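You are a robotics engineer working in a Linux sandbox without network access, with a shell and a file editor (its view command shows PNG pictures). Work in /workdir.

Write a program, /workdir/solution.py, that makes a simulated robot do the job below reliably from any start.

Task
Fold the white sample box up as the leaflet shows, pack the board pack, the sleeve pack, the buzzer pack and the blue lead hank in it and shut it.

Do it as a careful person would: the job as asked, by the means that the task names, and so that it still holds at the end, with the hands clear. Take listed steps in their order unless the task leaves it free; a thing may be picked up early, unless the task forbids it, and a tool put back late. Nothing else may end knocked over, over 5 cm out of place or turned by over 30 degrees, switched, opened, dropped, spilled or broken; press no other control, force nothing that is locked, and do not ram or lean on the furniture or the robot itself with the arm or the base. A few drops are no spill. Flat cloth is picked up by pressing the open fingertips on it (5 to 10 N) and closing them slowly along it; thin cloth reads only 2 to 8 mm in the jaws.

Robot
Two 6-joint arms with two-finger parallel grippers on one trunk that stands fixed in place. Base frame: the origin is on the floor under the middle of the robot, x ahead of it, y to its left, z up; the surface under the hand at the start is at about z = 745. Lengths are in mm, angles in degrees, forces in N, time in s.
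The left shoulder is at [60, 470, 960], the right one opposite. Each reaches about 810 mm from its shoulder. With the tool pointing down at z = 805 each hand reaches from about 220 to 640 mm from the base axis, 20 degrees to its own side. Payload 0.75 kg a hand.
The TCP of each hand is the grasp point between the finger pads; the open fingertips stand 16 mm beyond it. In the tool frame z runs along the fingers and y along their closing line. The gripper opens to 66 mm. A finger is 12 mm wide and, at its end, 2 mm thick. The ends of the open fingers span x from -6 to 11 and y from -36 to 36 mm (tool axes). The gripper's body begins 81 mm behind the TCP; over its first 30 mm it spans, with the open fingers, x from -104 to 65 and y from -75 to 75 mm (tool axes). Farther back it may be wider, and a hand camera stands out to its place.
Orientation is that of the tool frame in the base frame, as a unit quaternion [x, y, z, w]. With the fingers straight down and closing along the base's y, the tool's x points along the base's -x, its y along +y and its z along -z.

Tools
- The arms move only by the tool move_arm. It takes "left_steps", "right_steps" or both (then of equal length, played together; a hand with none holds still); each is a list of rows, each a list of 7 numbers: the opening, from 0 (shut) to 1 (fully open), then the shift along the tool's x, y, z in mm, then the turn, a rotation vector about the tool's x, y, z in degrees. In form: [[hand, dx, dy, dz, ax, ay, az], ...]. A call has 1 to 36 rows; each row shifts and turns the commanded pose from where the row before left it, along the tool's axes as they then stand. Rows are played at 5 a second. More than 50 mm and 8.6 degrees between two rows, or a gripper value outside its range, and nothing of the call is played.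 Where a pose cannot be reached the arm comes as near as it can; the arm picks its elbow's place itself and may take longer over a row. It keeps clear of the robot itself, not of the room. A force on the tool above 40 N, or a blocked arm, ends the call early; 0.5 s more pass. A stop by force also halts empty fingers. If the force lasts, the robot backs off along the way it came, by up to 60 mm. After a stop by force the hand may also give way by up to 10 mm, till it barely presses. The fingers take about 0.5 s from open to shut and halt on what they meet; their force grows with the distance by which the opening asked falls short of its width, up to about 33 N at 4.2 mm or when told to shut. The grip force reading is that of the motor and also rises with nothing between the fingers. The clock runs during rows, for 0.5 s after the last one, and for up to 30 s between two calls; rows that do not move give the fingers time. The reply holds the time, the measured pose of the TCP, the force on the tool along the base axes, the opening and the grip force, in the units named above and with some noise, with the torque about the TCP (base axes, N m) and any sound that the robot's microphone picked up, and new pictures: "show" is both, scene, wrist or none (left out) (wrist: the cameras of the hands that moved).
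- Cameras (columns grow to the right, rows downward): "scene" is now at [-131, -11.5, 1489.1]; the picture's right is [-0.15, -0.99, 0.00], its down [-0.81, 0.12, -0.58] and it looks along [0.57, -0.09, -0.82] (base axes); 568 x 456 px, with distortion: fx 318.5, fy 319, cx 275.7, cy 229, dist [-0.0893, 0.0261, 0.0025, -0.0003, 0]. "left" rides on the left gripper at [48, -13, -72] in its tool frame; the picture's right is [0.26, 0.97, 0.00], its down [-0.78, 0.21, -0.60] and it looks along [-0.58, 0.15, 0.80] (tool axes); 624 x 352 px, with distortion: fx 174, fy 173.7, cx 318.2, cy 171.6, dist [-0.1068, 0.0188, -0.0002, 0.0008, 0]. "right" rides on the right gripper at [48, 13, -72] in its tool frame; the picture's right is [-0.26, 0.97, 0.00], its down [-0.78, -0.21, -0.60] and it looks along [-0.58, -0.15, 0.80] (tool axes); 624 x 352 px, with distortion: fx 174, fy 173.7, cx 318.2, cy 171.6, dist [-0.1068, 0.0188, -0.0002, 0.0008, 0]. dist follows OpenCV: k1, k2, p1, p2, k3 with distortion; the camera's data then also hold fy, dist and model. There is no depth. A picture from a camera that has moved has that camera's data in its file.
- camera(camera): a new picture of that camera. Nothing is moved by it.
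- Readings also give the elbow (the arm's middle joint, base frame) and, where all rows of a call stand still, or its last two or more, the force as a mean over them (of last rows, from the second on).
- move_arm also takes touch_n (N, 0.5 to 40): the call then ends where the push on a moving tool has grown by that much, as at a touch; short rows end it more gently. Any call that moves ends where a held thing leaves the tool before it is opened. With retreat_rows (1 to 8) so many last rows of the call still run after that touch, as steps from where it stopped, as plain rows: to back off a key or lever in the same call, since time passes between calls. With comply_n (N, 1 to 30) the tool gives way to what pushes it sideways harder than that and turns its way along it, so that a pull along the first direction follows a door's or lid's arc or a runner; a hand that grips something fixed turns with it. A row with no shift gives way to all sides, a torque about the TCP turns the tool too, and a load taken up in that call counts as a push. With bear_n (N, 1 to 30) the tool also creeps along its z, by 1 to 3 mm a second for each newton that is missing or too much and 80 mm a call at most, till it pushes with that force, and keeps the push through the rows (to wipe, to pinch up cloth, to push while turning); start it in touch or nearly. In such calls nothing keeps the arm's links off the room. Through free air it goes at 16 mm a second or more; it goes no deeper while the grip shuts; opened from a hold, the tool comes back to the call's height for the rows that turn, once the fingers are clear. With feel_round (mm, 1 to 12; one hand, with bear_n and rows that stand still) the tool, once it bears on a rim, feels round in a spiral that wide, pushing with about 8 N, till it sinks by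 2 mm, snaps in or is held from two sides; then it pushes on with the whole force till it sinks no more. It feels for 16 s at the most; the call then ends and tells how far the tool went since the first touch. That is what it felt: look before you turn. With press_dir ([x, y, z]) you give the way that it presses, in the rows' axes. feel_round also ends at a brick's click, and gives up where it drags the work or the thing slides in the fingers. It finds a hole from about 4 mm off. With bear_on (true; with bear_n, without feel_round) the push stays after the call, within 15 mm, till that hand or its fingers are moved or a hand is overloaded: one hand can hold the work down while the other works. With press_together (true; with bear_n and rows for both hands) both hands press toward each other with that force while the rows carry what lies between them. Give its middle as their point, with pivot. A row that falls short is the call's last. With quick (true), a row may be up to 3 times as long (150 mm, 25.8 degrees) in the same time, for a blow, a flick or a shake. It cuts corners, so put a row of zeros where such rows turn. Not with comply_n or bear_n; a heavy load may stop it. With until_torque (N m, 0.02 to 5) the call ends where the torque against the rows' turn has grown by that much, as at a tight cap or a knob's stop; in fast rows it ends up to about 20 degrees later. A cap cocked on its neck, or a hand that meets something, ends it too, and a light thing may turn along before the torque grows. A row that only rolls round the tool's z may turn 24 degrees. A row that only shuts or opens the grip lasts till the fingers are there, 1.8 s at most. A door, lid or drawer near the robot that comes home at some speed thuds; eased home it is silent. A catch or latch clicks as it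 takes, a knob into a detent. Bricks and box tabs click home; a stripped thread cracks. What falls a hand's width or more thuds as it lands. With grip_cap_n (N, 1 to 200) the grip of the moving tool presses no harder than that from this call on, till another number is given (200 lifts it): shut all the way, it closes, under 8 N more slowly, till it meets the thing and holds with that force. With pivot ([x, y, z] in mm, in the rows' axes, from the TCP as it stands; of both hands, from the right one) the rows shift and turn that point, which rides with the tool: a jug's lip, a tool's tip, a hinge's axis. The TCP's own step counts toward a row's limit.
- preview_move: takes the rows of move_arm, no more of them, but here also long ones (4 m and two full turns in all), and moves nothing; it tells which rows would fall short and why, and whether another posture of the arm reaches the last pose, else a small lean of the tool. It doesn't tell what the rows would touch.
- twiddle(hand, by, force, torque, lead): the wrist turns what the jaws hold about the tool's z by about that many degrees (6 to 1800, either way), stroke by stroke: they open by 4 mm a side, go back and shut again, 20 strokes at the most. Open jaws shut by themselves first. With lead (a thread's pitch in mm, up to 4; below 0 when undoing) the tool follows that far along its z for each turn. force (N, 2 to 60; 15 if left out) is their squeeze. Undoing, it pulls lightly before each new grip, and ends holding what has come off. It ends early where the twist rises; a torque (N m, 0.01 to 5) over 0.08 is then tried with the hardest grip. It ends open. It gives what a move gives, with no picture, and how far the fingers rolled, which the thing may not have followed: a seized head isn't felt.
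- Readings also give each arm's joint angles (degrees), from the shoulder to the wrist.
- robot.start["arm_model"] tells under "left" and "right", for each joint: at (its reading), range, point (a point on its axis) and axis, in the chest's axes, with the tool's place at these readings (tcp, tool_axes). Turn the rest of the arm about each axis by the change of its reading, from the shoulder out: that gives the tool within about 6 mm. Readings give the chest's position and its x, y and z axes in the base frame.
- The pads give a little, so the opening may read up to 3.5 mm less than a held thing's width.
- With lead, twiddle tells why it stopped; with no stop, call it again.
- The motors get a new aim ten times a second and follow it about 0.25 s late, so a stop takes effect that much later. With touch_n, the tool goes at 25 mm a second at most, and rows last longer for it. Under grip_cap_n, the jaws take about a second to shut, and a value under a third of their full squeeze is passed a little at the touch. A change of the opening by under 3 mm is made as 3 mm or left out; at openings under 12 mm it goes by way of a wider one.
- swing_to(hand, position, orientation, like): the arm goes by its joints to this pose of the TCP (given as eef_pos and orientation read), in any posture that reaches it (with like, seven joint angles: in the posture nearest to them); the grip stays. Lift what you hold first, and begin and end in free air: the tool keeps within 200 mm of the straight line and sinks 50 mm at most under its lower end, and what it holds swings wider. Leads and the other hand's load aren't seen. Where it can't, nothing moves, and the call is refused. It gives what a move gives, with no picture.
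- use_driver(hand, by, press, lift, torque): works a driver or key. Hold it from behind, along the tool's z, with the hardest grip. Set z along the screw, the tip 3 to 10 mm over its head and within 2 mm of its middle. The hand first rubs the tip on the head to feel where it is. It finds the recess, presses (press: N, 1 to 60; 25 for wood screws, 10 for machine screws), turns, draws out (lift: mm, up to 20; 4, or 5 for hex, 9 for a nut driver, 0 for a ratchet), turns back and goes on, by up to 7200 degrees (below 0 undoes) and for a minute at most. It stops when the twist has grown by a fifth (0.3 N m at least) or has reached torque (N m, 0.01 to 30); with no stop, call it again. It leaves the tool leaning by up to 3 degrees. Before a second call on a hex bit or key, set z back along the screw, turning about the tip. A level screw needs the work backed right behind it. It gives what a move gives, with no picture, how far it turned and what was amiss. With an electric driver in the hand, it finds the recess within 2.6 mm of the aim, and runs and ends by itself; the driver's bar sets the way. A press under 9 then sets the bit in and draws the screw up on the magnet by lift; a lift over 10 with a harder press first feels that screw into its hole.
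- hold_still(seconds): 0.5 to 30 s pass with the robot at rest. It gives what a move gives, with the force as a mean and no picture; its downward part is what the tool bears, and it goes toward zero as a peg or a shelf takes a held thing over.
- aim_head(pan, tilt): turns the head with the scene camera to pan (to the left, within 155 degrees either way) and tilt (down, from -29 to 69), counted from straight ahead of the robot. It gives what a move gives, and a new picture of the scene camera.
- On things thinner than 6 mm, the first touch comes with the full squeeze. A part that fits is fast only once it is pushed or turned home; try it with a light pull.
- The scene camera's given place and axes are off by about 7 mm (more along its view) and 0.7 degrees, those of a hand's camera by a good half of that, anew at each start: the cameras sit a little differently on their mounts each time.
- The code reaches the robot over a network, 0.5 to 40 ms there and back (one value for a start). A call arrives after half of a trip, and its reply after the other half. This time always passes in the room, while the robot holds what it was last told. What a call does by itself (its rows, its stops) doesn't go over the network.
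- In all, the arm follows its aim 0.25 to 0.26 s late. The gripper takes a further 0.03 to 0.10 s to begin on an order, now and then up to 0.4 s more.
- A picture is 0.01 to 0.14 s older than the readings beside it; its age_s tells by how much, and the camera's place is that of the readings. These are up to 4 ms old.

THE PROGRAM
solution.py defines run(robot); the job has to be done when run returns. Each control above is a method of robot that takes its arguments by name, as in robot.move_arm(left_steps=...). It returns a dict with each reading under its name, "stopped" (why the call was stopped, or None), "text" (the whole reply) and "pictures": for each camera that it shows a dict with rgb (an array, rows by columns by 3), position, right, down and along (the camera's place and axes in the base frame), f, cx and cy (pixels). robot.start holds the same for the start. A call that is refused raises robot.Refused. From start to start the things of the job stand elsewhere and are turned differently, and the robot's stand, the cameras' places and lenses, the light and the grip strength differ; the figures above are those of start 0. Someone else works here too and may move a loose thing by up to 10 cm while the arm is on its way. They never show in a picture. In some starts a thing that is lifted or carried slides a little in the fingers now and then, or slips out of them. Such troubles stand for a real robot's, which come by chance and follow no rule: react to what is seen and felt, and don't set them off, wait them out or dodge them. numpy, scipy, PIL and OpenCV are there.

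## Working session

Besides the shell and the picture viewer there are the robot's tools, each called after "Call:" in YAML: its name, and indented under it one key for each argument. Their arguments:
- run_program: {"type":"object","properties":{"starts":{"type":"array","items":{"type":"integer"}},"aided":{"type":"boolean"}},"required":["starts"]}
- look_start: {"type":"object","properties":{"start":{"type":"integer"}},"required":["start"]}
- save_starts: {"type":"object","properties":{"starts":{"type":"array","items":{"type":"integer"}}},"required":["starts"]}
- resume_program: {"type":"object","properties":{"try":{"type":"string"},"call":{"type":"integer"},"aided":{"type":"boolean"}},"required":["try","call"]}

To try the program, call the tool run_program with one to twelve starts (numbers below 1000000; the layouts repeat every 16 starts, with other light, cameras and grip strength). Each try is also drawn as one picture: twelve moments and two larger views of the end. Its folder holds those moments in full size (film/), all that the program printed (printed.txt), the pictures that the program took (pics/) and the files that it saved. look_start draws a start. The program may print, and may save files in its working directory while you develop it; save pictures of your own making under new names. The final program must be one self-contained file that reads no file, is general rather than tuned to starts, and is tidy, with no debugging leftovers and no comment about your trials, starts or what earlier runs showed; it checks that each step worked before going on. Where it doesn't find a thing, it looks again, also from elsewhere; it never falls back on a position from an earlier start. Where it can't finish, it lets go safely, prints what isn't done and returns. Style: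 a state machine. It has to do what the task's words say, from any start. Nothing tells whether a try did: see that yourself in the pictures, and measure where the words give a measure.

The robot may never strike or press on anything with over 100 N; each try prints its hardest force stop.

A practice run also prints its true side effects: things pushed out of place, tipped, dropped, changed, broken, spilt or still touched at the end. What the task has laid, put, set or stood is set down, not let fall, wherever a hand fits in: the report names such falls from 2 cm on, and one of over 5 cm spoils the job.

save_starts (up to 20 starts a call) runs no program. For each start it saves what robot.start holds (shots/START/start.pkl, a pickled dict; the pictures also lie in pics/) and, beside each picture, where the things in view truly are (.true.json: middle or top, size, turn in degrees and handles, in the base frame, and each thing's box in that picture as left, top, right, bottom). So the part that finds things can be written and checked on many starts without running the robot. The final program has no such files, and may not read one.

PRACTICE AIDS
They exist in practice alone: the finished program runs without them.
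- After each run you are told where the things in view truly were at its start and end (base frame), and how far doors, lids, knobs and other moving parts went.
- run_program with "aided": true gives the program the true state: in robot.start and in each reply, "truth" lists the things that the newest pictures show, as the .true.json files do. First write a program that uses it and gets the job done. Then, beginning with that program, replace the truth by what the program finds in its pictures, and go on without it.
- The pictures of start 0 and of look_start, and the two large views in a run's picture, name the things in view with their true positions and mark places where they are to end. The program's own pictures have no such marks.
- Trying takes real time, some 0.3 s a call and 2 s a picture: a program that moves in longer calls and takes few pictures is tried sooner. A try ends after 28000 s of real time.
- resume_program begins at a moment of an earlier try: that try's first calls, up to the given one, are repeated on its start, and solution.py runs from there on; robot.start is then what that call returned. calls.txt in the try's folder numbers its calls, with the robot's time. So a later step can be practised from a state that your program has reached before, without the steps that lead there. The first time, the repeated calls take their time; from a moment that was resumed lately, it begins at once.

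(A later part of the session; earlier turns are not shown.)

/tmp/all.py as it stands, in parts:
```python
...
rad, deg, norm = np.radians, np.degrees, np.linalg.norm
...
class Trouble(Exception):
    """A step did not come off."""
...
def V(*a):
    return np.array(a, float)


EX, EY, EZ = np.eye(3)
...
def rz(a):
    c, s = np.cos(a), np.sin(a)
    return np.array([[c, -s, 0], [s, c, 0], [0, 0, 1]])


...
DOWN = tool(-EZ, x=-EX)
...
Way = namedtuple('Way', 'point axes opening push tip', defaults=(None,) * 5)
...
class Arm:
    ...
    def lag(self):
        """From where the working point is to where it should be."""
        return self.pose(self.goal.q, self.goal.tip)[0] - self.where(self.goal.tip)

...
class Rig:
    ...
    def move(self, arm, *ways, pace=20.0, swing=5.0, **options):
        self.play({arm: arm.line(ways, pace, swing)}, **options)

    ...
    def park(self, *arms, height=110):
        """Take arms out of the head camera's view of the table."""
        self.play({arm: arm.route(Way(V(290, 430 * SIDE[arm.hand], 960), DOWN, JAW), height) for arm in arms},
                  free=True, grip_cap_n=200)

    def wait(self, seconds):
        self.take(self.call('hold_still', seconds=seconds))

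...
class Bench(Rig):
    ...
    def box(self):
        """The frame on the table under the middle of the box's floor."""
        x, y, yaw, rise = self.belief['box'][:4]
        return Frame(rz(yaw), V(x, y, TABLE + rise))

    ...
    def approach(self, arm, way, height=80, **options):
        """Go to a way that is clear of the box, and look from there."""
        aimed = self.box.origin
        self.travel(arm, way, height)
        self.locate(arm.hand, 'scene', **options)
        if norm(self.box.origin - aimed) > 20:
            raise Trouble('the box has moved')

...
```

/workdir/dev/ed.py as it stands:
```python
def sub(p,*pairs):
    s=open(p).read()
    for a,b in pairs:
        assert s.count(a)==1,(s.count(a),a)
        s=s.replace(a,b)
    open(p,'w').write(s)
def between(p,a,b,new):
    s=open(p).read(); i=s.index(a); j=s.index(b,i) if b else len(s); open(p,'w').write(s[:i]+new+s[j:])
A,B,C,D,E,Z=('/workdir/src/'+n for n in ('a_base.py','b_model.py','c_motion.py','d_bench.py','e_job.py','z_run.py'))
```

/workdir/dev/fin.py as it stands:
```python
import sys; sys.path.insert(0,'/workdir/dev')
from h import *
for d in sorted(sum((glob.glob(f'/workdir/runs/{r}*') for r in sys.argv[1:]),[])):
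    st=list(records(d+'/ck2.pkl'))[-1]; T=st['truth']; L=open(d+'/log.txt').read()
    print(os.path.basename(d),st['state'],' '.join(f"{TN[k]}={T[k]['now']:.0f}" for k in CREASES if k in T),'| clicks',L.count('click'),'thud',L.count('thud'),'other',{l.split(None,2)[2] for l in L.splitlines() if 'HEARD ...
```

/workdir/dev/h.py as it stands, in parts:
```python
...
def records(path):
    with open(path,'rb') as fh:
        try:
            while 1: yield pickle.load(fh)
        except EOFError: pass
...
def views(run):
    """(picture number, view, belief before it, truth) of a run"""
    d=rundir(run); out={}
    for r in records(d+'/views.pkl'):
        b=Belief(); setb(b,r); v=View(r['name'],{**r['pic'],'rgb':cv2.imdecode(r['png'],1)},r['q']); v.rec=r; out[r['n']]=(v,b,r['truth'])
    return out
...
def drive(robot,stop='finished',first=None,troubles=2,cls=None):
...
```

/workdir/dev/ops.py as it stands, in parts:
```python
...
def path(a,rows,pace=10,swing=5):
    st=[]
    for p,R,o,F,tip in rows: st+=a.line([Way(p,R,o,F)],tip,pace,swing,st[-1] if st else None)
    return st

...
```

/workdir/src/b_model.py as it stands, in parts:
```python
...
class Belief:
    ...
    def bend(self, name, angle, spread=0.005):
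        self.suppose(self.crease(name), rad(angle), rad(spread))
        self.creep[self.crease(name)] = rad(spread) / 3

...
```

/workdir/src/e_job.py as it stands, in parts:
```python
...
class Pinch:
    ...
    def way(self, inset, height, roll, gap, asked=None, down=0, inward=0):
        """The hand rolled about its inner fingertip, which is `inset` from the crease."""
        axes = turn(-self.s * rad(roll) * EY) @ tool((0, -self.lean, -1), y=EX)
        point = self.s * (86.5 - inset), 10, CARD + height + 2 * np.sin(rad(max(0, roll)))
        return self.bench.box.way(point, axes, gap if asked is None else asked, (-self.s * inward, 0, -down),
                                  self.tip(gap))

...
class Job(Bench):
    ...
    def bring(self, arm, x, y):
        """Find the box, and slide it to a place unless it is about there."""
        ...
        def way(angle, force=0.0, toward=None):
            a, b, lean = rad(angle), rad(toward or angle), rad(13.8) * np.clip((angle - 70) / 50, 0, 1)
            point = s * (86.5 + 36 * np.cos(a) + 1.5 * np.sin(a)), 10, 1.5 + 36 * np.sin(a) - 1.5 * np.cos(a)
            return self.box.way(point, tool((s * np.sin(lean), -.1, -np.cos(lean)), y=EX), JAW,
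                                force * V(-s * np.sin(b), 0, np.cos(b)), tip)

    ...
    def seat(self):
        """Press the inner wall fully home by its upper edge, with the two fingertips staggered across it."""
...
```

Call:
run_program:
  starts: [160,161,162,164,165,166,167,168]
  aided: true

```text
start 160: the program ran to its end; ended at 857 s after 343 calls; force stops 0; side effects: none; picture: runs/078_start160/film.png
truly, at the start (base frame, mm): white sample box middle [323.0, 157.0, 746.0], turned -15.0 degrees; board pack middle [537.0, -38.0, 755.0], turned 11.0 degrees; white sample box inside top [324.0, 158.0, 748.0], turned -15.0 degrees; sleeve pack middle [432.0, -53.0, 754.0], turned 56.0 degrees; buzzer pack middle [495.0, -153.0, 754.0], turned -14.0 degrees; blue lead hank middle [323.0, -251.0, 755.0], turned 108.0 degrees; white sample box inner wall middle [280.0, 1.0, 746.0], turned to -0.0 degrees (shut 90.0, open 0.0); white sample box wall top middle [288.0, 28.0, 746.0], turned to -0.0 degrees (shut 90.0, open 0.0); white sample box right front ear middle [403.0, 26.0, 746.0], turned to -0.0 degrees (shut 90.0, open 0.0); white sample box front wall middle [295.0, 56.0, 746.0], turned to -0.0 degrees (shut 90.0, open 0.0); white sample box left front ear middle [187.0, 85.0, 746.0], turned to -0.0 degrees (shut 90.0, open 0.0); white sample box left side middle [215.0, 187.0, 746.0], turned to -0.0 degrees (shut 90.0, open 0.0); white sample box right side middle [431.0, 127.0, 746.0], turned to 0.0 degrees (shut 90.0, open 0.0); white sample box back wall middle [351.0, 258.0, 746.0], turned to -0.0 degrees (shut 90.0, open 0.0); white sample box left back ear middle [243.0, 287.0, 746.0], turned to 0.0 degrees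 (shut 90.0, open 0.0); white sample box right back ear middle [459.0, 228.0, 746.0], turned to 0.0 degrees (shut 90.0, open 0.0)
truly, at the end (base frame, mm): white sample box middle [375.0, -17.0, 746.0], turned -2.0 degrees; board pack middle [409.0, 14.0, 758.0], turned -2.0 degrees; white sample box inside top [375.0, -15.0, 748.0], turned -2.0 degrees; sleeve pack middle [339.0, 17.0, 757.0], turned -1.0 degrees; buzzer pack middle [416.0, -40.0, 757.0], turned -1.0 degrees; blue lead hank middle [345.0, -39.0, 758.0], turned 180.0 degrees; white sample box wall top middle [373.0, -93.0, 798.0], turned to 89.0 degrees (shut 90.0, open 0.0); white sample box left front ear middle [315.0, -91.0, 772.0], turned to 89.6 degrees (shut 90.0, open 0.0); white sample box front wall middle [372.0, -96.0, 772.0], turned to 89.4 degrees (shut 90.0, open 0.0); white sample box inner wall middle [373.0, -89.0, 772.0], turned to 90.2 degrees (shut 90.0, open 0.0); white sample box left back ear middle [319.0, 60.0, 772.0], turned to 89.5 degrees (shut 90.0, open 0.0); white sample box back wall middle [377.0, 63.0, 772.0], turned to 88.7 degrees (shut 90.0, open 0.0); leaflet middle [676.0, 252.0, 878.0], turned -100.0 degrees; white sample box right back ear middle [435.0, 57.0, 772.0], turned to 89.5 degrees (shut 90.0, open 0.0)
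truly, parts that move: white sample box inner wall turns from 90 (shut) to 0 (open) degrees: -0 at the start, -0 to 110.9 on the way, 90.2 at the end; white sample box wall top turns from 90 (shut) to 0 (open) degrees: -0 at the start, -0.2 to 89.4 on the way, 89 at the end; white sample box right front ear turns from 90 (shut) to 0 (open) degrees: -0 at the start, -45.9 to 147.7 on the way, 89.6 at the end; white sample box front wall turns from 90 (shut) to 0 (open) degrees: -0 at the start, -2 to 90 on the way, 89.4 at the end; white sample box left front ear turns from 90 (shut) to 0 (open) degrees: -0 at the start, -57.6 to 142 on the way, 89.6 at the end; white sample box left side turns from 90 (shut) to 0 (open) degrees: -0 at the start, -0 to 154.4 on the way, 89.5 at the end; white sample box right side turns from 90 (shut) to 0 (open) degrees: 0 at the start, 0 to 151 on the way, 89.9 at the end; white sample box back wall turns from 90 (shut) to 0 (open) degrees: -0 at the start, -1.3 to 90.5 on the way, 88.7 at the end
ended at finished t 857 calls 343 real 447

start 161: the program ran to its end; ended at 875 s after 361 calls; force stops 1, the hardest at 40 N; side effects: none; picture: runs/078_start161/film.png
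truly, at the start (base frame, mm): white sample box middle [377.0, 215.0, 746.0], turned 32.0 degrees; board pack middle [427.0, -55.0, 755.0], turned -7.0 degrees; white sample box inside top [376.0, 216.0, 748.0], turned 32.0 degrees; sleeve pack middle [313.0, -139.0, 754.0], turned -118.0 degrees; buzzer pack middle [570.0, 3.0, 754.0], turned 9.0 degrees; blue lead hank middle [410.0, -147.0, 755.0], turned 127.0 degrees; white sample box back wall middle [322.0, 304.0, 746.0], turned to -0.0 degrees (shut 90.0, open 0.0); white sample box left side middle [282.0, 156.0, 746.0], turned to 0.0 degrees (shut 90.0, open 0.0); white sample box left back ear middle [227.0, 245.0, 746.0], turned to 0.0 degrees (shut 90.0, open 0.0); white sample box right side middle [473.0, 274.0, 746.0], turned to -0.0 degrees (shut 90.0, open 0.0); white sample box front wall middle [432.0, 126.0, 746.0], turned to -0.0 degrees (shut 90.0, open 0.0); white sample box right back ear middle [418.0, 362.0, 746.0], turned to 0.0 degrees (shut 90.0, open 0.0); white sample box wall top middle [448.0, 101.0, 746.0], turned to -0.0 degrees (shut 90.0, open 0.0); white sample box left front ear middle [337.0, 67.0, 746.0], turned to -0.0 degrees (shut 90.0, open 0.0); white sample box lid middle [270.0, 389.0, 746.0], turned to -0.0 degrees (shut 90.0, open 0.0); white sample box right front ear middle [528.0, 185.0, 746.0], turned to -0.0 degrees (shut 90.0, open 0.0)
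truly, at the end (base frame, mm): white sample box middle [378.0, -20.0, 746.0], turned -1.0 degrees; board pack middle [411.0, 10.0, 758.0], turned 0.0 degrees; white sample box inside top [378.0, -19.0, 748.0], turned -1.0 degrees; sleeve pack middle [342.0, 12.0, 757.0], turned 177.0 degrees; buzzer pack middle [416.0, -45.0, 757.0], turned -1.0 degrees; blue lead hank middle [346.0, -44.0, 758.0], turned 180.0 degrees; white sample box wall top middle [377.0, -96.0, 798.0], turned to 88.8 degrees (shut 90.0, open 0.0); white sample box left front ear middle [320.0, -95.0, 772.0], turned to 89.6 degrees (shut 90.0, open 0.0); white sample box front wall middle [377.0, -100.0, 772.0], turned to 89.4 degrees (shut 90.0, open 0.0); white sample box inner wall middle [377.0, -93.0, 773.0], turned to 90.4 degrees (shut 90.0, open 0.0); white sample box lid flap middle [377.0, -88.0, 770.0], turned to 85.1 degrees (shut 90.0, open 0.0); white sample box left back ear middle [321.0, 56.0, 772.0], turned to 89.5 degrees (shut 90.0, open 0.0); white sample box back wall middle [379.0, 60.0, 772.0], turned to 87.6 degrees (shut 90.0, open 0.0)
truly, parts that move: white sample box back wall turns from 90 (shut) to 0 (open) degrees: -0 at the start, -1.3 to 90.5 on the way, 87.6 at the end; white sample box left side turns from 90 (shut) to 0 (open) degrees: 0 at the start, 0 to 153.7 on the way, 89.6 at the end; white sample box left back ear turns from 90 (shut) to 0 (open) degrees: 0 at the start, -55.5 to 144.9 on the way, 89.5 at the end; white sample box right side turns from 90 (shut) to 0 (open) degrees: -0 at the start, -0 to 150.9 on the way, 90.1 at the end; white sample box front wall turns from 90 (shut) to 0 (open) degrees: -0 at the start, -3.3 to 90 on the way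, 89.4 at the end; white sample box right back ear turns from 90 (shut) to 0 (open) degrees: 0 at the start, -45.2 to 146.9 on the way, 89.5 at the end; white sample box wall top turns from 90 (shut) to 0 (open) degrees: -0 at the start, -0.2 to 89.4 on the way, 88.8 at the end; white sample box left front ear turns from 90 (shut) to 0 (open) degrees: -0 at the start, -55.6 to 139.6 on the way, 89.6 at the end
TROUBLE in sides call 83: a move ended early: stopped in row 4 (left hand): the force on the tool passed its limit at 40 N (the readings are from after the stop); the commanded pose is now the measured one [1282, 1264, 1174, 824, 818]
ended at finished t 875 calls 361 real 465

start 162: the program ran to its end; ended at 872 s after 348 calls; force stops 0; side effects: none; picture: runs/078_start162/film.png
truly, at the start (base frame, mm): white sample box middle [463.0, 227.0, 746.0], turned 8.0 degrees; board pack middle [607.0, -44.0, 755.0], turned -72.0 degrees; white sample box inside top [463.0, 229.0, 748.0], turned 8.0 degrees; sleeve pack middle [318.0, -6.0, 754.0], turned -167.0 degrees; buzzer pack middle [394.0, -221.0, 754.0], turned 146.0 degrees; blue lead hank middle [426.0, -139.0, 755.0], turned -144.0 degrees; white sample box left side middle [352.0, 211.0, 746.0], turned to 0.0 degrees (shut 90.0, open 0.0); white sample box left front ear middle [366.0, 107.0, 746.0], turned to -0.0 degrees (shut 90.0, open 0.0); white sample box front wall middle [477.0, 123.0, 746.0], turned to -0.0 degrees (shut 90.0, open 0.0); white sample box wall top middle [481.0, 94.0, 746.0], turned to -0.0 degrees (shut 90.0, open 0.0); white sample box left back ear middle [338.0, 315.0, 746.0], turned to 0.0 degrees (shut 90.0, open 0.0); white sample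 box inner wall middle [485.0, 66.0, 746.0], turned to -0.0 degrees (shut 90.0, open 0.0); white sample box back wall middle [448.0, 331.0, 746.0], turned to -0.0 degrees (shut 90.0, open 0.0); white sample box right side middle [574.0, 242.0, 746.0], turned to 0.0 degrees (shut 90.0, open 0.0); white sample box right front ear middle [588.0, 138.0, 746.0], turned to -0.0 degrees (shut 90.0, open 0.0); white sample box left lid wing middle [334.0, 418.0, 746.0], turned to 0.0 degrees (shut 90.0, open 0.0)
truly, at the end (base frame, mm): white sample box middle [378.0, -22.0, 746.0], turned 0.0 degrees; board pack middle [412.0, 7.0, 758.0], turned -1.0 degrees; white sample box inside top [378.0, -20.0, 748.0], turned 0.0 degrees; sleeve pack middle [341.0, 11.0, 757.0], turned -180.0 degrees; buzzer pack middle [416.0, -46.0, 757.0], turned -179.0 degrees; blue lead hank middle [347.0, -46.0, 758.0], turned -180.0 degrees; white sample box wall top middle [377.0, -98.0, 797.0], turned to 90.9 degrees (shut 90.0, open 0.0); white sample box left front ear middle [320.0, -97.0, 772.0], turned to 89.6 degrees (shut 90.0, open 0.0); white sample box front wall middle [377.0, -101.0, 772.0], turned to 89.4 degrees (shut 90.0, open 0.0); white sample box inner wall middle [377.0, -94.0, 772.0], turned to 88.3 degrees (shut 90.0, open 0.0); white sample box left back ear middle [320.0, 54.0, 772.0], turned to 89.5 degrees (shut 90.0, open 0.0); white sample box back wall middle [378.0, 58.0, 772.0], turned to 87.7 degrees (shut 90.0, open 0.0)
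truly, parts that move: white sample box left side turns from 90 (shut) to 0 (open) degrees: 0 at the start, 0 to 156 on the way, 89.8 at the end; white sample box left front ear turns from 90 (shut) to 0 (open) degrees: -0 at the start, -63.1 to 141.7 on the way, 89.6 at the end; white sample box front wall turns from 90 (shut) to 0 (open) degrees: -0 at the start, -3.4 to 90 on the way, 89.4 at the end; white sample box wall top turns from 90 (shut) to 0 (open) degrees: -0 at the start, -0.2 to 92.5 on the way, 90.9 at the end; white sample box left back ear turns from 90 (shut) to 0 (open) degrees: 0 at the start, -63.1 to 145.3 on the way, 89.5 at the end; white sample box inner wall turns from 90 (shut) to 0 (open) degrees: -0 at the start, -0 to 111.3 on the way, 88.3 at the end; white sample box back wall turns from 90 (shut) to 0 (open) degrees: -0 at the start, -0.9 to 90.5 on the way, 87.7 at the end; white sample box right side turns from 90 (shut) to 0 (open) degrees: 0 at the start, 0 to 153.4 on the way, 90 at the end
ended at finished t 872 calls 348 real 462

start 164: the program ran to its end; ended at 855 s after 350 calls; force stops 0; side effects: none; picture: runs/078_start164/film.png
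truly, at the start (base frame, mm): white sample box middle [375.0, 219.0, 746.0], turned 20.0 degrees; board pack middle [312.0, -40.0, 755.0], turned 61.0 degrees; white sample box inside top [375.0, 220.0, 748.0], turned 20.0 degrees; sleeve pack middle [549.0, -122.0, 754.0], turned 86.0 degrees; buzzer pack middle [477.0, -52.0, 754.0], turned -164.0 degrees; blue lead hank middle [338.0, -173.0, 755.0], turned -64.0 degrees; white sample box front wall middle [412.0, 121.0, 746.0], turned to -0.0 degrees (shut 90.0, open 0.0); white sample box wall top middle [422.0, 94.0, 746.0], turned to -0.0 degrees (shut 90.0, open 0.0); white sample box left side middle [270.0, 180.0, 746.0], turned to 0.0 degrees (shut 90.0, open 0.0); white sample box left front ear middle [307.0, 81.0, 746.0], turned to -0.0 degrees (shut 90.0, open 0.0); white sample box inner wall middle [432.0, 67.0, 746.0], turned to -0.0 degrees (shut 90.0, open 0.0); white sample box right side middle [480.0, 258.0, 746.0], turned to -0.0 degrees (shut 90.0, open 0.0); white sample box right front ear middle [517.0, 160.0, 746.0], turned to -0.0 degrees (shut 90.0, open 0.0); white sample box back wall middle [339.0, 317.0, 746.0], turned to -0.0 degrees (shut 90.0, open 0.0); white sample box left back ear middle [234.0, 277.0, 746.0], turned to 0.0 degrees (shut 90.0, open 0.0); white sample box right back ear middle [444.0, 356.0, 746.0], turned to 0.0 degrees (shut 90.0, open 0.0)
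truly, at the end (base frame, mm): white sample box middle [375.0, -17.0, 746.0], turned -1.0 degrees; board pack middle [406.0, 14.0, 758.0], turned -1.0 degrees; white sample box inside top [375.0, -16.0, 748.0], turned -1.0 degrees; sleeve pack middle [336.0, 14.0, 757.0], turned 0.0 degrees; buzzer pack middle [415.0, -40.0, 757.0], turned -180.0 degrees; blue lead hank middle [344.0, -42.0, 758.0], turned 0.0 degrees; white sample box wall top middle [374.0, -93.0, 798.0], turned to 87.9 degrees (shut 90.0, open 0.0); white sample box left front ear middle [316.0, -93.0, 772.0], turned to 89.6 degrees (shut 90.0, open 0.0); white sample box front wall middle [374.0, -97.0, 772.0], turned to 89.4 degrees (shut 90.0, open 0.0); white sample box inner wall middle [374.0, -90.0, 773.0], turned to 91.3 degrees (shut 90.0, open 0.0); white sample box right front ear middle [431.0, -94.0, 772.0], turned to 89.6 degrees (shut 90.0, open 0.0); white sample box left back ear middle [317.0, 59.0, 772.0], turned to 89.6 degrees (shut 90.0, open 0.0); white sample box back wall middle [376.0, 62.0, 772.0], turned to 89.6 degrees (shut 90.0, open 0.0); white sample box right back ear middle [434.0, 58.0, 772.0], turned to 89.6 degrees (shut 90.0, open 0.0)
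truly, parts that move: white sample box front wall turns from 90 (shut) to 0 (open) degrees: -0 at the start, -0.9 to 90.1 on the way, 89.4 at the end; white sample box wall top turns from 90 (shut) to 0 (open) degrees: -0 at the start, -0.2 to 89.4 on the way, 87.9 at the end; white sample box left side turns from 90 (shut) to 0 (open) degrees: 0 at the start, 0 to 154 on the way, 89.5 at the end; white sample box left front ear turns from 90 (shut) to 0 (open) degrees: -0 at the start, -56.3 to 144.1 on the way, 89.6 at the end; white sample box inner wall turns from 90 (shut) to 0 (open) degrees: -0 at the start, -0 to 110.1 on the way, 91.3 at the end; white sample box right side turns from 90 (shut) to 0 (open) degrees: -0 at the start, -0 to 153.4 on the way, 90.1 at the end; white sample box right front ear turns from 90 (shut) to 0 (open) degrees: -0 at the start, -53.9 to 147.4 on the way, 89.6 at the end; white sample box back wall turns from 90 (shut) to 0 (open) degrees: -0 at the start, -0.7 to 90.5 on the way, 89.6 at the end
ended at finished t 855 calls 350 real 466

start 165: the program ran to its end; ended at 807 s after 316 calls; force stops 0; side effects: none; picture: runs/078_start165/film.png
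truly, at the start (base frame, mm): white sample box middle [328.0, 86.0, 746.0], turned 12.0 degrees; board pack middle [330.0, -187.0, 755.0], turned 115.0 degrees; white sample box inside top [327.0, 88.0, 748.0], turned 12.0 degrees; sleeve pack middle [494.0, -329.0, 754.0], turned 46.0 degrees; buzzer pack middle [497.0, -119.0, 754.0], turned -140.0 degrees; blue lead hank middle [318.0, -301.0, 755.0], turned -18.0 degrees; white sample box front wall middle [350.0, -16.0, 746.0], turned to -0.0 degrees (shut 90.0, open 0.0); white sample box right side middle [437.0, 110.0, 746.0], turned to -0.0 degrees (shut 90.0, open 0.0); white sample box back wall middle [306.0, 189.0, 746.0], turned to -0.0 degrees (shut 90.0, open 0.0); white sample box wall top middle [356.0, -44.0, 746.0], turned to -0.0 degrees (shut 90.0, open 0.0); white sample box left side middle [218.0, 63.0, 746.0], turned to 0.0 degrees (shut 90.0, open 0.0); white sample box right front ear middle [459.0, 7.0, 746.0], turned to -0.0 degrees (shut 90.0, open 0.0); white sample box inner wall middle [362.0, -72.0, 746.0], turned to -0.0 degrees (shut 90.0, open 0.0); white sample box right back ear middle [416.0, 212.0, 746.0], turned to 0.0 degrees (shut 90.0, open 0.0); white sample box left front ear middle [240.0, -40.0, 746.0], turned to -0.0 degrees (shut 90.0, open 0.0); white sample box left back ear middle [197.0, 165.0, 746.0], turned to 0.0 degrees (shut 90.0, open 0.0)
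truly, at the end (base frame, mm): white sample box middle [372.0, -22.0, 746.0], turned -1.0 degrees; board pack middle [407.0, 7.0, 758.0], turned 178.0 degrees; white sample box inside top [372.0, -21.0, 748.0], turned -1.0 degrees; sleeve pack middle [336.0, 11.0, 757.0], turned -1.0 degrees; buzzer pack middle [410.0, -48.0, 757.0], turned 180.0 degrees; blue lead hank middle [340.0, -45.0, 758.0], turned -1.0 degrees; white sample box wall top middle [371.0, -98.0, 798.0], turned to 83.5 degrees (shut 90.0, open 0.0); white sample box left front ear middle [314.0, -97.0, 772.0], turned to 89.6 degrees (shut 90.0, open 0.0); white sample box front wall middle [371.0, -102.0, 772.0], turned to 89.5 degrees (shut 90.0, open 0.0); white sample box inner wall middle [371.0, -95.0, 773.0], turned to 95.6 degrees (shut 90.0, open 0.0); white sample box left back ear middle [316.0, 55.0, 772.0], turned to 89.5 degrees (shut 90.0, open 0.0); white sample box back wall middle [374.0, 58.0, 772.0], turned to 87.6 degrees (shut 90.0, open 0.0)
truly, parts that move: white sample box front wall turns from 90 (shut) to 0 (open) degrees: -0 at the start, -2.8 to 90.2 on the way, 89.5 at the end; white sample box right side turns from 90 (shut) to 0 (open) degrees: -0 at the start, -0 to 150.7 on the way, 90 at the end; white sample box back wall turns from 90 (shut) to 0 (open) degrees: -0 at the start, -0.8 to 90.5 on the way, 87.6 at the end; white sample box wall top turns from 90 (shut) to 0 (open) degrees: -0 at the start, -0.2 to 89 on the way, 83.5 at the end; white sample box left side turns from 90 (shut) to 0 (open) degrees: 0 at the start, 0 to 153.1 on the way, 89.6 at the end; white sample box right front ear turns from 90 (shut) to 0 (open) degrees: -0 at the start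, -44.7 to 148.5 on the way, 89.6 at the end; white sample box inner wall turns from 90 (shut) to 0 (open) degrees: -0 at the start, -0 to 112.1 on the way, 95.6 at the end; white sample box right back ear turns from 90 (shut) to 0 (open) degrees: 0 at the start, -44.6 to 147.3 on the way, 89.5 at the end
ended at finished t 806 calls 316 real 448

start 166: the program ran to its end; ended at 861 s after 343 calls; force stops 0; side effects: none; picture: runs/078_start166/film.png
truly, at the start (base frame, mm): white sample box middle [463.0, 254.0, 746.0], turned 30.0 degrees; board pack middle [422.0, -187.0, 755.0], turned -51.0 degrees; white sample box inside top [462.0, 255.0, 748.0], turned 30.0 degrees; sleeve pack middle [350.0, -21.0, 754.0], turned 14.0 degrees; buzzer pack middle [475.0, -27.0, 754.0], turned -137.0 degrees; blue lead hank middle [601.0, -42.0, 755.0], turned -11.0 degrees; white sample box left side middle [366.0, 197.0, 746.0], turned to 0.0 degrees (shut 90.0, open 0.0); white sample box left back ear middle [314.0, 287.0, 746.0], turned to 0.0 degrees (shut 90.0, open 0.0); white sample box left front ear middle [419.0, 107.0, 746.0], turned to -0.0 degrees (shut 90.0, open 0.0); white sample box back wall middle [410.0, 344.0, 746.0], turned to -0.0 degrees (shut 90.0, open 0.0); white sample box front wall middle [516.0, 163.0, 746.0], turned to -0.0 degrees (shut 90.0, open 0.0); white sample box wall top middle [530.0, 139.0, 746.0], turned to -0.0 degrees (shut 90.0, open 0.0); white sample box inner wall middle [545.0, 114.0, 746.0], turned to -0.0 degrees (shut 90.0, open 0.0); white sample box left lid wing middle [270.0, 382.0, 746.0], turned to 0.0 degrees (shut 90.0, open 0.0); white sample box right side middle [560.0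, 311.0, 746.0], turned to -0.0 degrees (shut 90.0, open 0.0); white sample box lid middle [360.0, 430.0, 746.0], turned to -0.0 degrees (shut 90.0, open 0.0)
truly, at the end (base frame, mm): white sample box middle [375.0, -27.0, 746.0], turned -1.0 degrees; board pack middle [408.0, 7.0, 758.0], turned 1.0 degrees; white sample box inside top [375.0, -25.0, 748.0], turned -1.0 degrees; sleeve pack middle [343.0, 5.0, 757.0], turned -1.0 degrees; buzzer pack middle [415.0, -48.0, 757.0], turned 179.0 degrees; blue lead hank middle [344.0, -55.0, 758.0], turned 0.0 degrees; white sample box wall top middle [374.0, -103.0, 798.0], turned to 90.1 degrees (shut 90.0, open 0.0); white sample box left front ear middle [317.0, -102.0, 772.0], turned to 89.6 degrees (shut 90.0, open 0.0); white sample box front wall middle [374.0, -106.0, 772.0], turned to 89.4 degrees (shut 90.0, open 0.0); white sample box inner wall middle [374.0, -99.0, 772.0], turned to 89.1 degrees (shut 90.0, open 0.0); white sample box left back ear middle [317.0, 50.0, 772.0], turned to 89.4 degrees (shut 90.0, open 0.0); white sample box back wall middle [376.0, 53.0, 772.0], turned to 87.6 degrees (shut 90.0, open 0.0)
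truly, parts that move: white sample box left side turns from 90 (shut) to 0 (open) degrees: 0 at the start, 0 to 153.9 on the way, 89.6 at the end; white sample box left back ear turns from 90 (shut) to 0 (open) degrees: 0 at the start, -55.9 to 144.6 on the way, 89.4 at the end; white sample box left front ear turns from 90 (shut) to 0 (open) degrees: -0 at the start, -55.9 to 141.7 on the way, 89.6 at the end; white sample box back wall turns from 90 (shut) to 0 (open) degrees: -0 at the start, -0.8 to 90.5 on the way, 87.6 at the end; white sample box front wall turns from 90 (shut) to 0 (open) degrees: -0 at the start, -2.6 to 90.1 on the way, 89.4 at the end; white sample box wall top turns from 90 (shut) to 0 (open) degrees: -0 at the start, -0.2 to 90.3 on the way, 90.1 at the end; white sample box inner wall turns from 90 (shut) to 0 (open) degrees: -0 at the start, -0 to 112.1 on the way, 89.1 at the end; white sample box left lid wing turns from 90 (shut) to 0 (open) degrees: 0 at the start, 0 to 149.8 on the way, 88.1 at the end
ended at finished t 861 calls 343 real 457

start 167: the program ran to its end; ended at 843 s after 337 calls; force stops 0; side effects: none; picture: runs/078_start167/film.png
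truly, at the start (base frame, mm): white sample box middle [449.0, 90.0, 746.0], turned -29.0 degrees; board pack middle [575.0, -375.0, 755.0], turned 55.0 degrees; white sample box inside top [450.0, 92.0, 748.0], turned -29.0 degrees; sleeve pack middle [345.0, -306.0, 754.0], turned 106.0 degrees; buzzer pack middle [543.0, -116.0, 754.0], turned 150.0 degrees; blue lead hank middle [551.0, -270.0, 755.0], turned -45.0 degrees; white sample box left front ear middle [300.0, 54.0, 746.0], turned to -0.0 degrees (shut 90.0, open 0.0); white sample box front wall middle [398.0, -1.0, 746.0], turned to -0.0 degrees (shut 90.0, open 0.0); white sample box wall top middle [384.0, -26.0, 746.0], turned to -0.0 degrees (shut 90.0, open 0.0); white sample box left side middle [351.0, 145.0, 746.0], turned to -0.0 degrees (shut 90.0, open 0.0); white sample box inner wall middle [370.0, -51.0, 746.0], turned to -0.0 degrees (shut 90.0, open 0.0); white sample box right front ear middle [495.0, -56.0, 746.0], turned to -0.0 degrees (shut 90.0, open 0.0); white sample box left back ear middle [403.0, 236.0, 746.0], turned to 0.0 degrees (shut 90.0, open 0.0); white sample box back wall middle [501.0, 181.0, 746.0], turned to -0.0 degrees (shut 90.0, open 0.0); white sample box right side middle [547.0, 35.0, 746.0], turned to 0.0 degrees (shut 90.0, open 0.0); white sample box right back ear middle [598.0, 126.0, 746.0], turned to 0.0 degrees (shut 90.0, open 0.0)
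truly, at the end (base frame, mm): white sample box middle [376.0, -31.0, 746.0], turned -1.0 degrees; board pack middle [406.0, -1.0, 758.0], turned -3.0 degrees; white sample box inside top [377.0, -29.0, 748.0], turned -1.0 degrees; sleeve pack middle [337.0, 1.0, 757.0], turned 177.0 degrees; buzzer pack middle [414.0, -56.0, 757.0], turned 178.0 degrees; blue lead hank middle [344.0, -57.0, 758.0], turned -1.0 degrees; white sample box wall top middle [375.0, -107.0, 798.0], turned to 87.7 degrees (shut 90.0, open 0.0); white sample box left front ear middle [317.0, -105.0, 772.0], turned to 89.6 degrees (shut 90.0, open 0.0); white sample box front wall middle [374.0, -110.0, 772.0], turned to 89.4 degrees (shut 90.0, open 0.0); white sample box inner wall middle [375.0, -103.0, 773.0], turned to 91.5 degrees (shut 90.0, open 0.0); white sample box left back ear middle [320.0, 47.0, 772.0], turned to 89.5 degrees (shut 90.0, open 0.0); white sample box back wall middle [379.0, 50.0, 772.0], turned to 87.6 degrees (shut 90.0, open 0.0)
truly, parts that move: white sample box left front ear turns from 90 (shut) to 0 (open) degrees: -0 at the start, -54.5 to 142.3 on the way, 89.6 at the end; white sample box front wall turns from 90 (shut) to 0 (open) degrees: -0 at the start, -3.5 to 90 on the way, 89.4 at the end; white sample box wall top turns from 90 (shut) to 0 (open) degrees: -0 at the start, -0.2 to 91 on the way, 87.7 at the end; white sample box left side turns from 90 (shut) to 0 (open) degrees: -0 at the start, -0 to 153.5 on the way, 89.7 at the end; white sample box inner wall turns from 90 (shut) to 0 (open) degrees: -0 at the start, -0.1 to 109.9 on the way, 91.5 at the end; white sample box right front ear turns from 90 (shut) to 0 (open) degrees: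 -0 at the start, -38.5 to 148.1 on the way, 89.6 at the end; white sample box left back ear turns from 90 (shut) to 0 (open) degrees: 0 at the start, -54.4 to 144 on the way, 89.5 at the end; white sample box back wall turns from 90 (shut) to 0 (open) degrees: -0 at the start, -1.2 to 90.5 on the way, 87.6 at the end
ended at finished t 843 calls 337 real 452

start 168: the program ran to its end; ended at 821 s after 325 calls; force stops 0; side effects: none; picture: runs/078_start168/film.png
truly, at the start (base frame, mm): white sample box middle [457.0, 167.0, 746.0], turned -14.0 degrees; board pack middle [540.0, -96.0, 755.0], turned 174.0 degrees; white sample box inside top [458.0, 168.0, 748.0], turned -14.0 degrees; sleeve pack middle [389.0, -183.0, 754.0], turned -146.0 degrees; buzzer pack middle [385.0, -70.0, 754.0], turned 26.0 degrees; blue lead hank middle [543.0, -192.0, 755.0], turned 62.0 degrees; white sample box left front ear middle [323.0, 93.0, 746.0], turned to -0.0 degrees (shut 90.0, open 0.0); white sample box left side middle [348.0, 194.0, 746.0], turned to 0.0 degrees (shut 90.0, open 0.0); white sample box front wall middle [431.0, 65.0, 746.0], turned to -0.0 degrees (shut 90.0, open 0.0); white sample box wall top middle [424.0, 37.0, 746.0], turned to -0.0 degrees (shut 90.0, open 0.0); white sample box inner wall middle [417.0, 10.0, 746.0], turned to -0.0 degrees (shut 90.0, open 0.0); white sample box left back ear middle [375.0, 295.0, 746.0], turned to 0.0 degrees (shut 90.0, open 0.0); white sample box back wall middle [483.0, 268.0, 746.0], turned to -0.0 degrees (shut 90.0, open 0.0); white sample box right front ear middle [540.0, 37.0, 746.0], turned to -0.0 degrees (shut 90.0, open 0.0); white sample box right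 side middle [566.0, 139.0, 746.0], turned to 0.0 degrees (shut 90.0, open 0.0); white sample box right back ear middle [592.0, 240.0, 746.0], turned to 0.0 degrees (shut 90.0, open 0.0)
truly, at the end (base frame, mm): white sample box middle [377.0, -21.0, 746.0], turned -1.0 degrees; board pack middle [410.0, 10.0, 758.0], turned 178.0 degrees; white sample box inside top [377.0, -19.0, 748.0], turned -1.0 degrees; sleeve pack middle [341.0, 10.0, 757.0], turned 179.0 degrees; buzzer pack middle [414.0, -45.0, 757.0], turned -1.0 degrees; blue lead hank middle [348.0, -47.0, 758.0], turned -2.0 degrees; white sample box wall top middle [376.0, -97.0, 797.0], turned to 91.0 degrees (shut 90.0, open 0.0); white sample box left front ear middle [318.0, -96.0, 772.0], turned to 89.6 degrees (shut 90.0, open 0.0); white sample box front wall middle [376.0, -100.0, 772.0], turned to 89.4 degrees (shut 90.0, open 0.0); white sample box inner wall middle [376.0, -93.0, 772.0], turned to 88.2 degrees (shut 90.0, open 0.0); white sample box left back ear middle [320.0, 56.0, 772.0], turned to 89.4 degrees (shut 90.0, open 0.0); white sample box back wall middle [378.0, 59.0, 772.0], turned to 87.6 degrees (shut 90.0, open 0.0)
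truly, parts that move: white sample box left front ear turns from 90 (shut) to 0 (open) degrees: -0 at the start, -53.7 to 142.1 on the way, 89.6 at the end; white sample box left side turns from 90 (shut) to 0 (open) degrees: 0 at the start, 0 to 153.3 on the way, 89.6 at the end; white sample box front wall turns from 90 (shut) to 0 (open) degrees: -0 at the start, -1.8 to 90 on the way, 89.4 at the end; white sample box wall top turns from 90 (shut) to 0 (open) degrees: -0 at the start, -0.2 to 91.1 on the way, 91 at the end; white sample box inner wall turns from 90 (shut) to 0 (open) degrees: -0 at the start, -0.1 to 107 on the way, 88.2 at the end; white sample box left back ear turns from 90 (shut) to 0 (open) degrees: 0 at the start, -53.7 to 144.2 on the way, 89.4 at the end; white sample box back wall turns from 90 (shut) to 0 (open) degrees: -0 at the start, -1 to 90.5 on the way, 87.6 at the end; white sample box right front ear turns from 90 (shut) to 0 (open) degrees: -0 at the start, -48.2 to 148.2 on the way, 89.6 at the end
ended at finished t 822 calls 325 real 432
```

```bash
cd /workdir && python3 dev/fin.py 078; for r in runs/078*; do echo $r; grep -E "seat:16(3[1-9])" $r/log.txt | cut -c1-100; done; grep -E "^\[[0-9]+\]" runs/078_start165/log.txt | tr -s ' ' | awk '{fn=$2; sub(/:.*/,"",fn); for(i=1;i<=NF;i++) if($i ~ /^top=/ && $i !~ /\//){ if($i!=last){printf "%s %s %s; ", $1, fn, $i; last=$i}}}'
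```

```text
078_start160 finished fw=89 top=89 in=90 bw=89 lid=93 flap=87 rs=90 rbe=90 rfe=90 rw=88 ls=90 lbe=90 lfe=90 lw=88 | clicks 2 thud 0 other set()
078_start161 finished fw=89 top=89 in=90 bw=88 lid=95 flap=85 rs=90 rbe=90 rfe=90 rw=88 ls=90 lbe=90 lfe=90 lw=88 | clicks 2 thud 0 other set()
078_start162 finished fw=89 top=91 in=88 bw=88 lid=95 flap=85 rs=90 rbe=90 rfe=90 rw=88 ls=90 lbe=90 lfe=90 lw=88 | clicks 2 thud 0 other set()
078_start164 finished fw=89 top=88 in=91 bw=90 lid=93 flap=88 rs=90 rbe=90 rfe=90 rw=88 ls=90 lbe=90 lfe=90 lw=88 | clicks 2 thud 0 other set()
078_start165 finished fw=90 top=84 in=96 bw=88 lid=94 flap=85 rs=90 rbe=90 rfe=90 rw=88 ls=90 lbe=90 lfe=90 lw=88 | clicks 2 thud 0 other set()
078_start166 finished fw=89 top=90 in=89 bw=88 lid=94 flap=86 rs=90 rbe=90 rfe=90 rw=88 ls=90 lbe=89 lfe=90 lw=88 | clicks 2 thud 0 other set()
078_start167 finished fw=89 top=88 in=92 bw=88 lid=94 flap=86 rs=90 rbe=90 rfe=90 rw=88 ls=90 lbe=90 lfe=90 lw=88 | clicks 2 thud 0 other set()
078_start168 finished fw=89 top=91 in=88 bw=88 lid=94 flap=86 rs=90 rbe=90 rfe=90 rw=88 ls=90 lbe=89 lfe=90 lw=89 | clicks 2 thud 0 other set()
runs/078_start160
[260] seat:1631 r [ -0.1 -68.5  65.2] lag [ 0.1 -0.5  0.8] o 14.3 F 16 ls=90 rs=90 fw=90 bw=31 lid=2
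[261] seat:1632 r [ -0.5 -70.   53.4] lag [0.5 1.  0.6] o 14.1 F 28 ls=90 rs=90 fw=89 bw=31 lid=26 f
[263] seat:1635 r [  0.2 -69.4  83.7] lag [-0.2  0.4  1.3] o 14.3 F 9 ls=90 rs=90 fw=89 bw=29 lid=26
runs/078_start161
[289] seat:1631 r [  1.1 -67.9  65.6] lag [-1.1 -1.1  0.4] o 14.4 F 19 ls=89 rs=90 fw=90 bw=33 lid?=
[290] seat:1632 r [  0.  -72.5  55. ] lag [-0.   3.5 -1. ] o 14.4 F 20 ls=89 rs=90 fw=89 bw=33 lid=2
[292] seat:1635 r [  0.6 -69.8  84.8] lag [-0.6  0.8  0.2] o 14.4 F 8 ls=89 rs=90 fw=89 bw=33 lid?=2
runs/078_start162
[274] seat:1631 r [  0.3 -69.6  65.6] lag [-0.3  0.6  0.4] o 14.2 F 18 ls=90 rs=90 fw=90 bw=33 lid=2
[275] seat:1632 r [ -0.8 -72.2  54.2] lag [ 0.8  3.2 -0.2] o 14.2 F 30 ls=90 rs=90 fw=89 bw=33 lid=2
[277] seat:1635 r [  1.  -70.7  85. ] lag [-1.   1.7 -0. ] o 14.2 F 8 ls=90 rs=90 fw=89 bw=31 lid?=2
runs/078_start164
[268] seat:1631 r [ -0.4 -69.7  64.4] lag [0.4 0.7 1.6] o 14.4 F 20 ls=90 rs=90 fw=90 bw=35 lid?=27 
[269] seat:1632 r [  0.8 -69.8  54.8] lag [-0.8  0.8 -0.8] o 14.6 F 20 ls=90 rs=90 fw=90 bw=35 lid?=
[271] seat:1635 r [  1.3 -68.9  83.6] lag [-1.3 -0.1  1.4] o 14.4 F 7 ls=90 rs=90 fw=89 bw=35 lid?=2
runs/078_start165
[244] seat:1631 r [  0.1 -69.2  66.3] lag [-0.1  0.2 -0.3] o 14.3 F 21 ls=90 rs=90 fw=90 bw=30 lid=2
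[245] seat:1632 r [  0.2 -70.2  54.4] lag [-0.2  1.2 -0.4] o 14.4 F 20 ls=90 rs=90 fw=90 bw=30 lid=2
[247] seat:1635 r [  0.6 -69.7  85.5] lag [-0.6  0.7 -0.5] o 14.3 F 9 ls=90 rs=90 fw=90 bw=29 lid=26
runs/078_start166
[270] seat:1631 r [ -0.3 -68.6  67.1] lag [ 0.3 -0.4 -1.1] o 14.3 F 19 ls=90 rs=90 fw=90 bw=35 lid=2
[271] seat:1632 r [ -0.6 -71.1  54.4] lag [ 0.6  2.1 -0.4] o 14.3 F 22 ls=90 rs=90 fw=90 bw=35 lid=2
[273] seat:1635 r [  1.  -69.6  87. ] lag [-1.   0.6 -2. ] o 14.3 F 7 ls=90 rs=90 fw=89 bw=34 lid?=2
runs/078_start167
[254] seat:1631 r [ -0.2 -69.4  63.7] lag [0.2 0.4 2.3] o 14.3 F 23 ls=90 rs=90 fw=90 bw=32 lid=29 f
[255] seat:1632 r [ -0.1 -69.4  54.2] lag [ 0.1  0.4 -0.2] o 14.3 F 21 ls=90 rs=90 fw=90 bw=32 lid=2
[257] seat:1635 r [  0.4 -69.7  81.3] lag [-0.4  0.7  3.7] o 14.3 F 8 ls=90 rs=90 fw=89 bw=32 lid=29
runs/078_start168
[253] seat:1631 r [ -0.9 -69.7  65. ] lag [0.9 0.7 1. ] o 14.4 F 23 ls=90 rs=90 fw=90 bw=35 lid=28 f
[254] seat:1632 r [  0.3 -69.6  53.4] lag [-0.3  0.6  0.6] o 14.4 F 24 ls=90 rs=90 fw=90 bw=34 lid=2
[256] seat:1635 r [  2.5 -69.8  84.4] lag [-2.5  0.8  0.6] o 14.4 F 8 ls=90 rs=90 fw=89 bw=33 lid?=2
```

```bash
cd /workdir && cat dev/stub.py; for s in 165 160 167; do echo == $s; python3 - <<EOF
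import sys; sys.path.insert(0,'dev')
from h import *
out=[];last=None
for r in records('runs/078_start$s/views.pkl'):
    t=r['truth'].get('top')
    if t and t['now']>60 and (last is None or abs(t['now']-last)>.3): last=t['now']; out.append(f"{r['n']} {r['site']} {last}")
print('; '.join(out))
EOF
done; grep -E "^\[(24[0-9]|25[01])\]" runs/078_start165/log.txt | cut -c1-150
```

```text
import sys; sys.path.insert(0,'/workdir/dev')
from h import *
WATCH[:]=['left side','right side','front','back','lid','flap','left wing','right wing']
def run(robot): drive(robot,troubles=3)
== 165
180 slide_home:1514 78.9; 200 back:1564 79.3; 213 fold_wing:1590 78.4; 225 fold_wing:1590 77.9; 243 seat:1630 77.0; 249 bring:1333 83.9; 315 inspect:1746 83.5
== 160
196 slide_home:1514 79.1; 229 fold_wing:1590 78.3; 241 fold_wing:1590 77.6; 259 seat:1630 76.7; 265 bring:1333 89.4; 342 inspect:1746 89.0
== 167
190 slide_home:1514 79.5; 210 back:1564 80.1; 223 fold_wing:1590 79.6; 245 flap:1620 79.2; 253 seat:1630 78.4; 259 bring:1333 88.0
[240] release:1329 r [-13.9 -78.4  76. ] lag [ 0.1 -0.3 -0.6] o 30.3 F 7 ls=90 rs=90 fw=90 lid=26 flap=55 lw?=88 rw=88
[241] park:831 l [-89.4 441.3 212. ] lag [ 0.3 -0.5  2.9] o 65.8 F 10 ls=90 rs=90 fw=90 bw=30 lid?=26 flap?=55 lw=88 rw?=88
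[242] seat:1630 r [ -1.  -26.   79.1] lag [1.  1.  0.9] o 44.3 F 23 ls=90 rs=90 fw=90 bw=30 lid=26 flap?=55 lw?=88 rw?=88
[243] seat:1630 SEE right (75, 0) [377.  -13.5  -0.5] err [ 3.2 -2.5 -0.5] fw=90/90 bw=34/30 lid=22/26 flap=53/55 rs=90/90 rbe=88/88 rfe=87/90 rw=87/8
[244] seat:1631 r [  0.1 -69.2  66.3] lag [-0.1  0.2 -0.3] o 14.3 F 21 ls=90 rs=90 fw=90 bw=30 lid=26 flap?=55 lw?=88 rw?=88
[245] seat:1632 r [  0.2 -70.2  54.4] lag [-0.2  1.2 -0.4] o 14.4 F 20 ls=90 rs=90 fw=90 bw=30 lid=26 flap?=55 lw?=88 rw?=88
[247] seat:1635 r [  0.6 -69.7  85.5] lag [-0.6  0.7 -0.5] o 14.3 F 9 ls=90 rs=90 fw=90 bw=29 lid=26 flap?=55 lw?=88 rw?=88
[249] bring:1333 SEE scene (177, 1) [375.1 -17.   -0.1] err [ 1.9 -3.4  0.1] fw=90/90 top=79/84 in=101/95 bw=30/29 lid=24/26 flap=53/55 rs=90/90 rbe=8
[250] park:831 l [-85.5 447.1 217.2] lag [-0.1 -0.2 -2.3] o 65.8 F 8 ls=90 rs=90 fw=90 bw=29 lid=26 flap?=55 lw?=88 rw?=88
[251] pick:1041 r [ -41.3 -173.2   85.9] lag [-1.1  0.1 -1. ] o 66.0 F 15 ls=90 rs=90 fw=90 bw=29 lid?=26 flap=55 lw?=88 rw?=88
```

```bash
cd /workdir && python3 - <<'EOF'
import sys; sys.path.insert(0,'dev')
from ed import *
between(E,"    def seat(self):","    # ------------------------------------------------------------ packing and shutting",'''    def seat(self):
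        """Press the inner wall fully home by its upper edge, with the two fingertips staggered across it."""
        arm = self.right
        self.bring(arm, self.work_x, -10)
        self.park(self.left, height=self.headroom)
        self.approach(arm, self.box.way((0, -25, 80), DOWN, 44))
        above = self.box.way((0, -70, 66), rz(rad(60)) @ DOWN, 14)
        self.move(arm, above, Way(), swing=8, free=True)
        for force in V(22, 25) - 2 * self.tries['seat']:
            self.move(arm, self.box.way((0, -70, 54)), *[Way(push=-k * force * EZ) for k in (0.4, 0.7, 1, 1)], pace=4)
            self.wait(4)
            sunk = arm.lag()[2]
            self.move(arm, Way(push=-force / 2 * EZ), Way(push=0), above)
            if sunk > 6:
                raise Trouble('the fingertips slid off the front wall')
        self.move(arm, self.box.way((0, -70, 90)))
        self.belief.bend('top', 89)
        self.belief.bend('inner', 90)
        return 'fill'

''')
EOF
grep -n "def bend" -A 8 src/b_model.py; cat > solution.py <<'EOF'
import sys; sys.path.insert(0,'/workdir/dev')
from h import *
WATCH[:]=['front','top','inner','back','lid']
def run(robot):
    j=drive(robot,first='seat')
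EOF
grep -H "== seat" runs/078_start165/log.txt
```

```text
250:    def bend(self, name, angle, spread=0.005):
251-        self.suppose(self.crease(name), rad(angle), rad(spread))
252-        self.creep[self.crease(name)] = rad(spread) / 3
253-
254-    def bent(self, angles):
255-        """A guess with other angles at some creases."""
256-        x = self.x.copy()
257-        for name, angle in angles.items():
258-            x[self.crease(name)] = rad(angle)
runs/078_start165/log.txt:== seat: call 236 t=628
```

Call:
resume_program:
  try: "078_start165"
  call: 236
  aided: true

```text
start 165: the program ran to its end; ended at 816 s after 84 calls; force stops 0; side effects: none; picture: runs/079_start165/film.png
truly, at the start (base frame, mm): white sample box middle [328.0, 86.0, 746.0], turned 12.0 degrees; board pack middle [330.0, -187.0, 755.0], turned 115.0 degrees; white sample box inside top [327.0, 88.0, 748.0], turned 12.0 degrees; sleeve pack middle [494.0, -329.0, 754.0], turned 46.0 degrees; buzzer pack middle [497.0, -119.0, 754.0], turned -140.0 degrees; blue lead hank middle [318.0, -301.0, 755.0], turned -18.0 degrees; white sample box front wall middle [350.0, -16.0, 746.0], turned to -0.0 degrees (shut 90.0, open 0.0); white sample box right side middle [437.0, 110.0, 746.0], turned to -0.0 degrees (shut 90.0, open 0.0); white sample box back wall middle [306.0, 189.0, 746.0], turned to -0.0 degrees (shut 90.0, open 0.0); white sample box wall top middle [356.0, -44.0, 746.0], turned to -0.0 degrees (shut 90.0, open 0.0); white sample box left side middle [218.0, 63.0, 746.0], turned to 0.0 degrees (shut 90.0, open 0.0); white sample box right front ear middle [459.0, 7.0, 746.0], turned to -0.0 degrees (shut 90.0, open 0.0); white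 sample box inner wall middle [362.0, -72.0, 746.0], turned to -0.0 degrees (shut 90.0, open 0.0); white sample box right back ear middle [416.0, 212.0, 746.0], turned to 0.0 degrees (shut 90.0, open 0.0); white sample box left front ear middle [240.0, -40.0, 746.0], turned to -0.0 degrees (shut 90.0, open 0.0); white sample box left back ear middle [197.0, 165.0, 746.0], turned to 0.0 degrees (shut 90.0, open 0.0)
truly, at the end (base frame, mm): white sample box middle [373.0, -22.0, 746.0], turned -1.0 degrees; board pack middle [407.0, 7.0, 758.0], turned 178.0 degrees; white sample box inside top [373.0, -21.0, 748.0], turned -1.0 degrees; sleeve pack middle [336.0, 9.0, 757.0], turned -1.0 degrees; buzzer pack middle [411.0, -49.0, 757.0], turned 180.0 degrees; blue lead hank middle [341.0, -46.0, 758.0], turned -1.0 degrees; white sample box wall top middle [372.0, -98.0, 798.0], turned to 88.6 degrees (shut 90.0, open 0.0); white sample box left front ear middle [314.0, -97.0, 772.0], turned to 89.6 degrees (shut 90.0, open 0.0); white sample box front wall middle [372.0, -102.0, 772.0], turned to 89.4 degrees (shut 90.0, open 0.0); white sample box inner wall middle [372.0, -95.0, 773.0], turned to 90.6 degrees (shut 90.0, open 0.0); white sample box lid flap middle [372.0, -90.0, 771.0], turned to 85.2 degrees (shut 90.0, open 0.0); white sample box right front ear middle [429.0, -99.0, 772.0], turned to 89.6 degrees (shut 90.0, open 0.0); white sample box left back ear middle [317.0, 55.0, 772.0], turned to 89.4 degrees (shut 90.0, open 0.0); white sample box back wall middle [375.0, 58.0, 772.0], turned to 87.6 degrees (shut 90.0, open 0.0)
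truly, parts that move: white sample box front wall turns from 90 (shut) to 0 (open) degrees: -0 at the start, -2.8 to 90.2 on the way, 89.4 at the end; white sample box right side turns from 90 (shut) to 0 (open) degrees: -0 at the start, -0 to 150.7 on the way, 90 at the end; white sample box back wall turns from 90 (shut) to 0 (open) degrees: -0 at the start, -0.8 to 90.5 on the way, 87.6 at the end; white sample box wall top turns from 90 (shut) to 0 (open) degrees: -0 at the start, -0.2 to 89 on the way, 88.6 at the end; white sample box left side turns from 90 (shut) to 0 (open) degrees: 0 at the start, 0 to 153.1 on the way, 89.6 at the end; white sample box right front ear turns from 90 (shut) to 0 (open) degrees: -0 at the start, -44.7 to 148.5 on the way, 89.6 at the end; white sample box inner wall turns from 90 (shut) to 0 (open) degrees: -0 at the start, -0 to 112.1 on the way, 90.6 at the end; white sample box right back ear turns from 90 (shut) to 0 (open) degrees: 0 at the start, -44.6 to 147.3 on the way, 89.5 at the end
ended at finished t 816 calls 320 real 94
```

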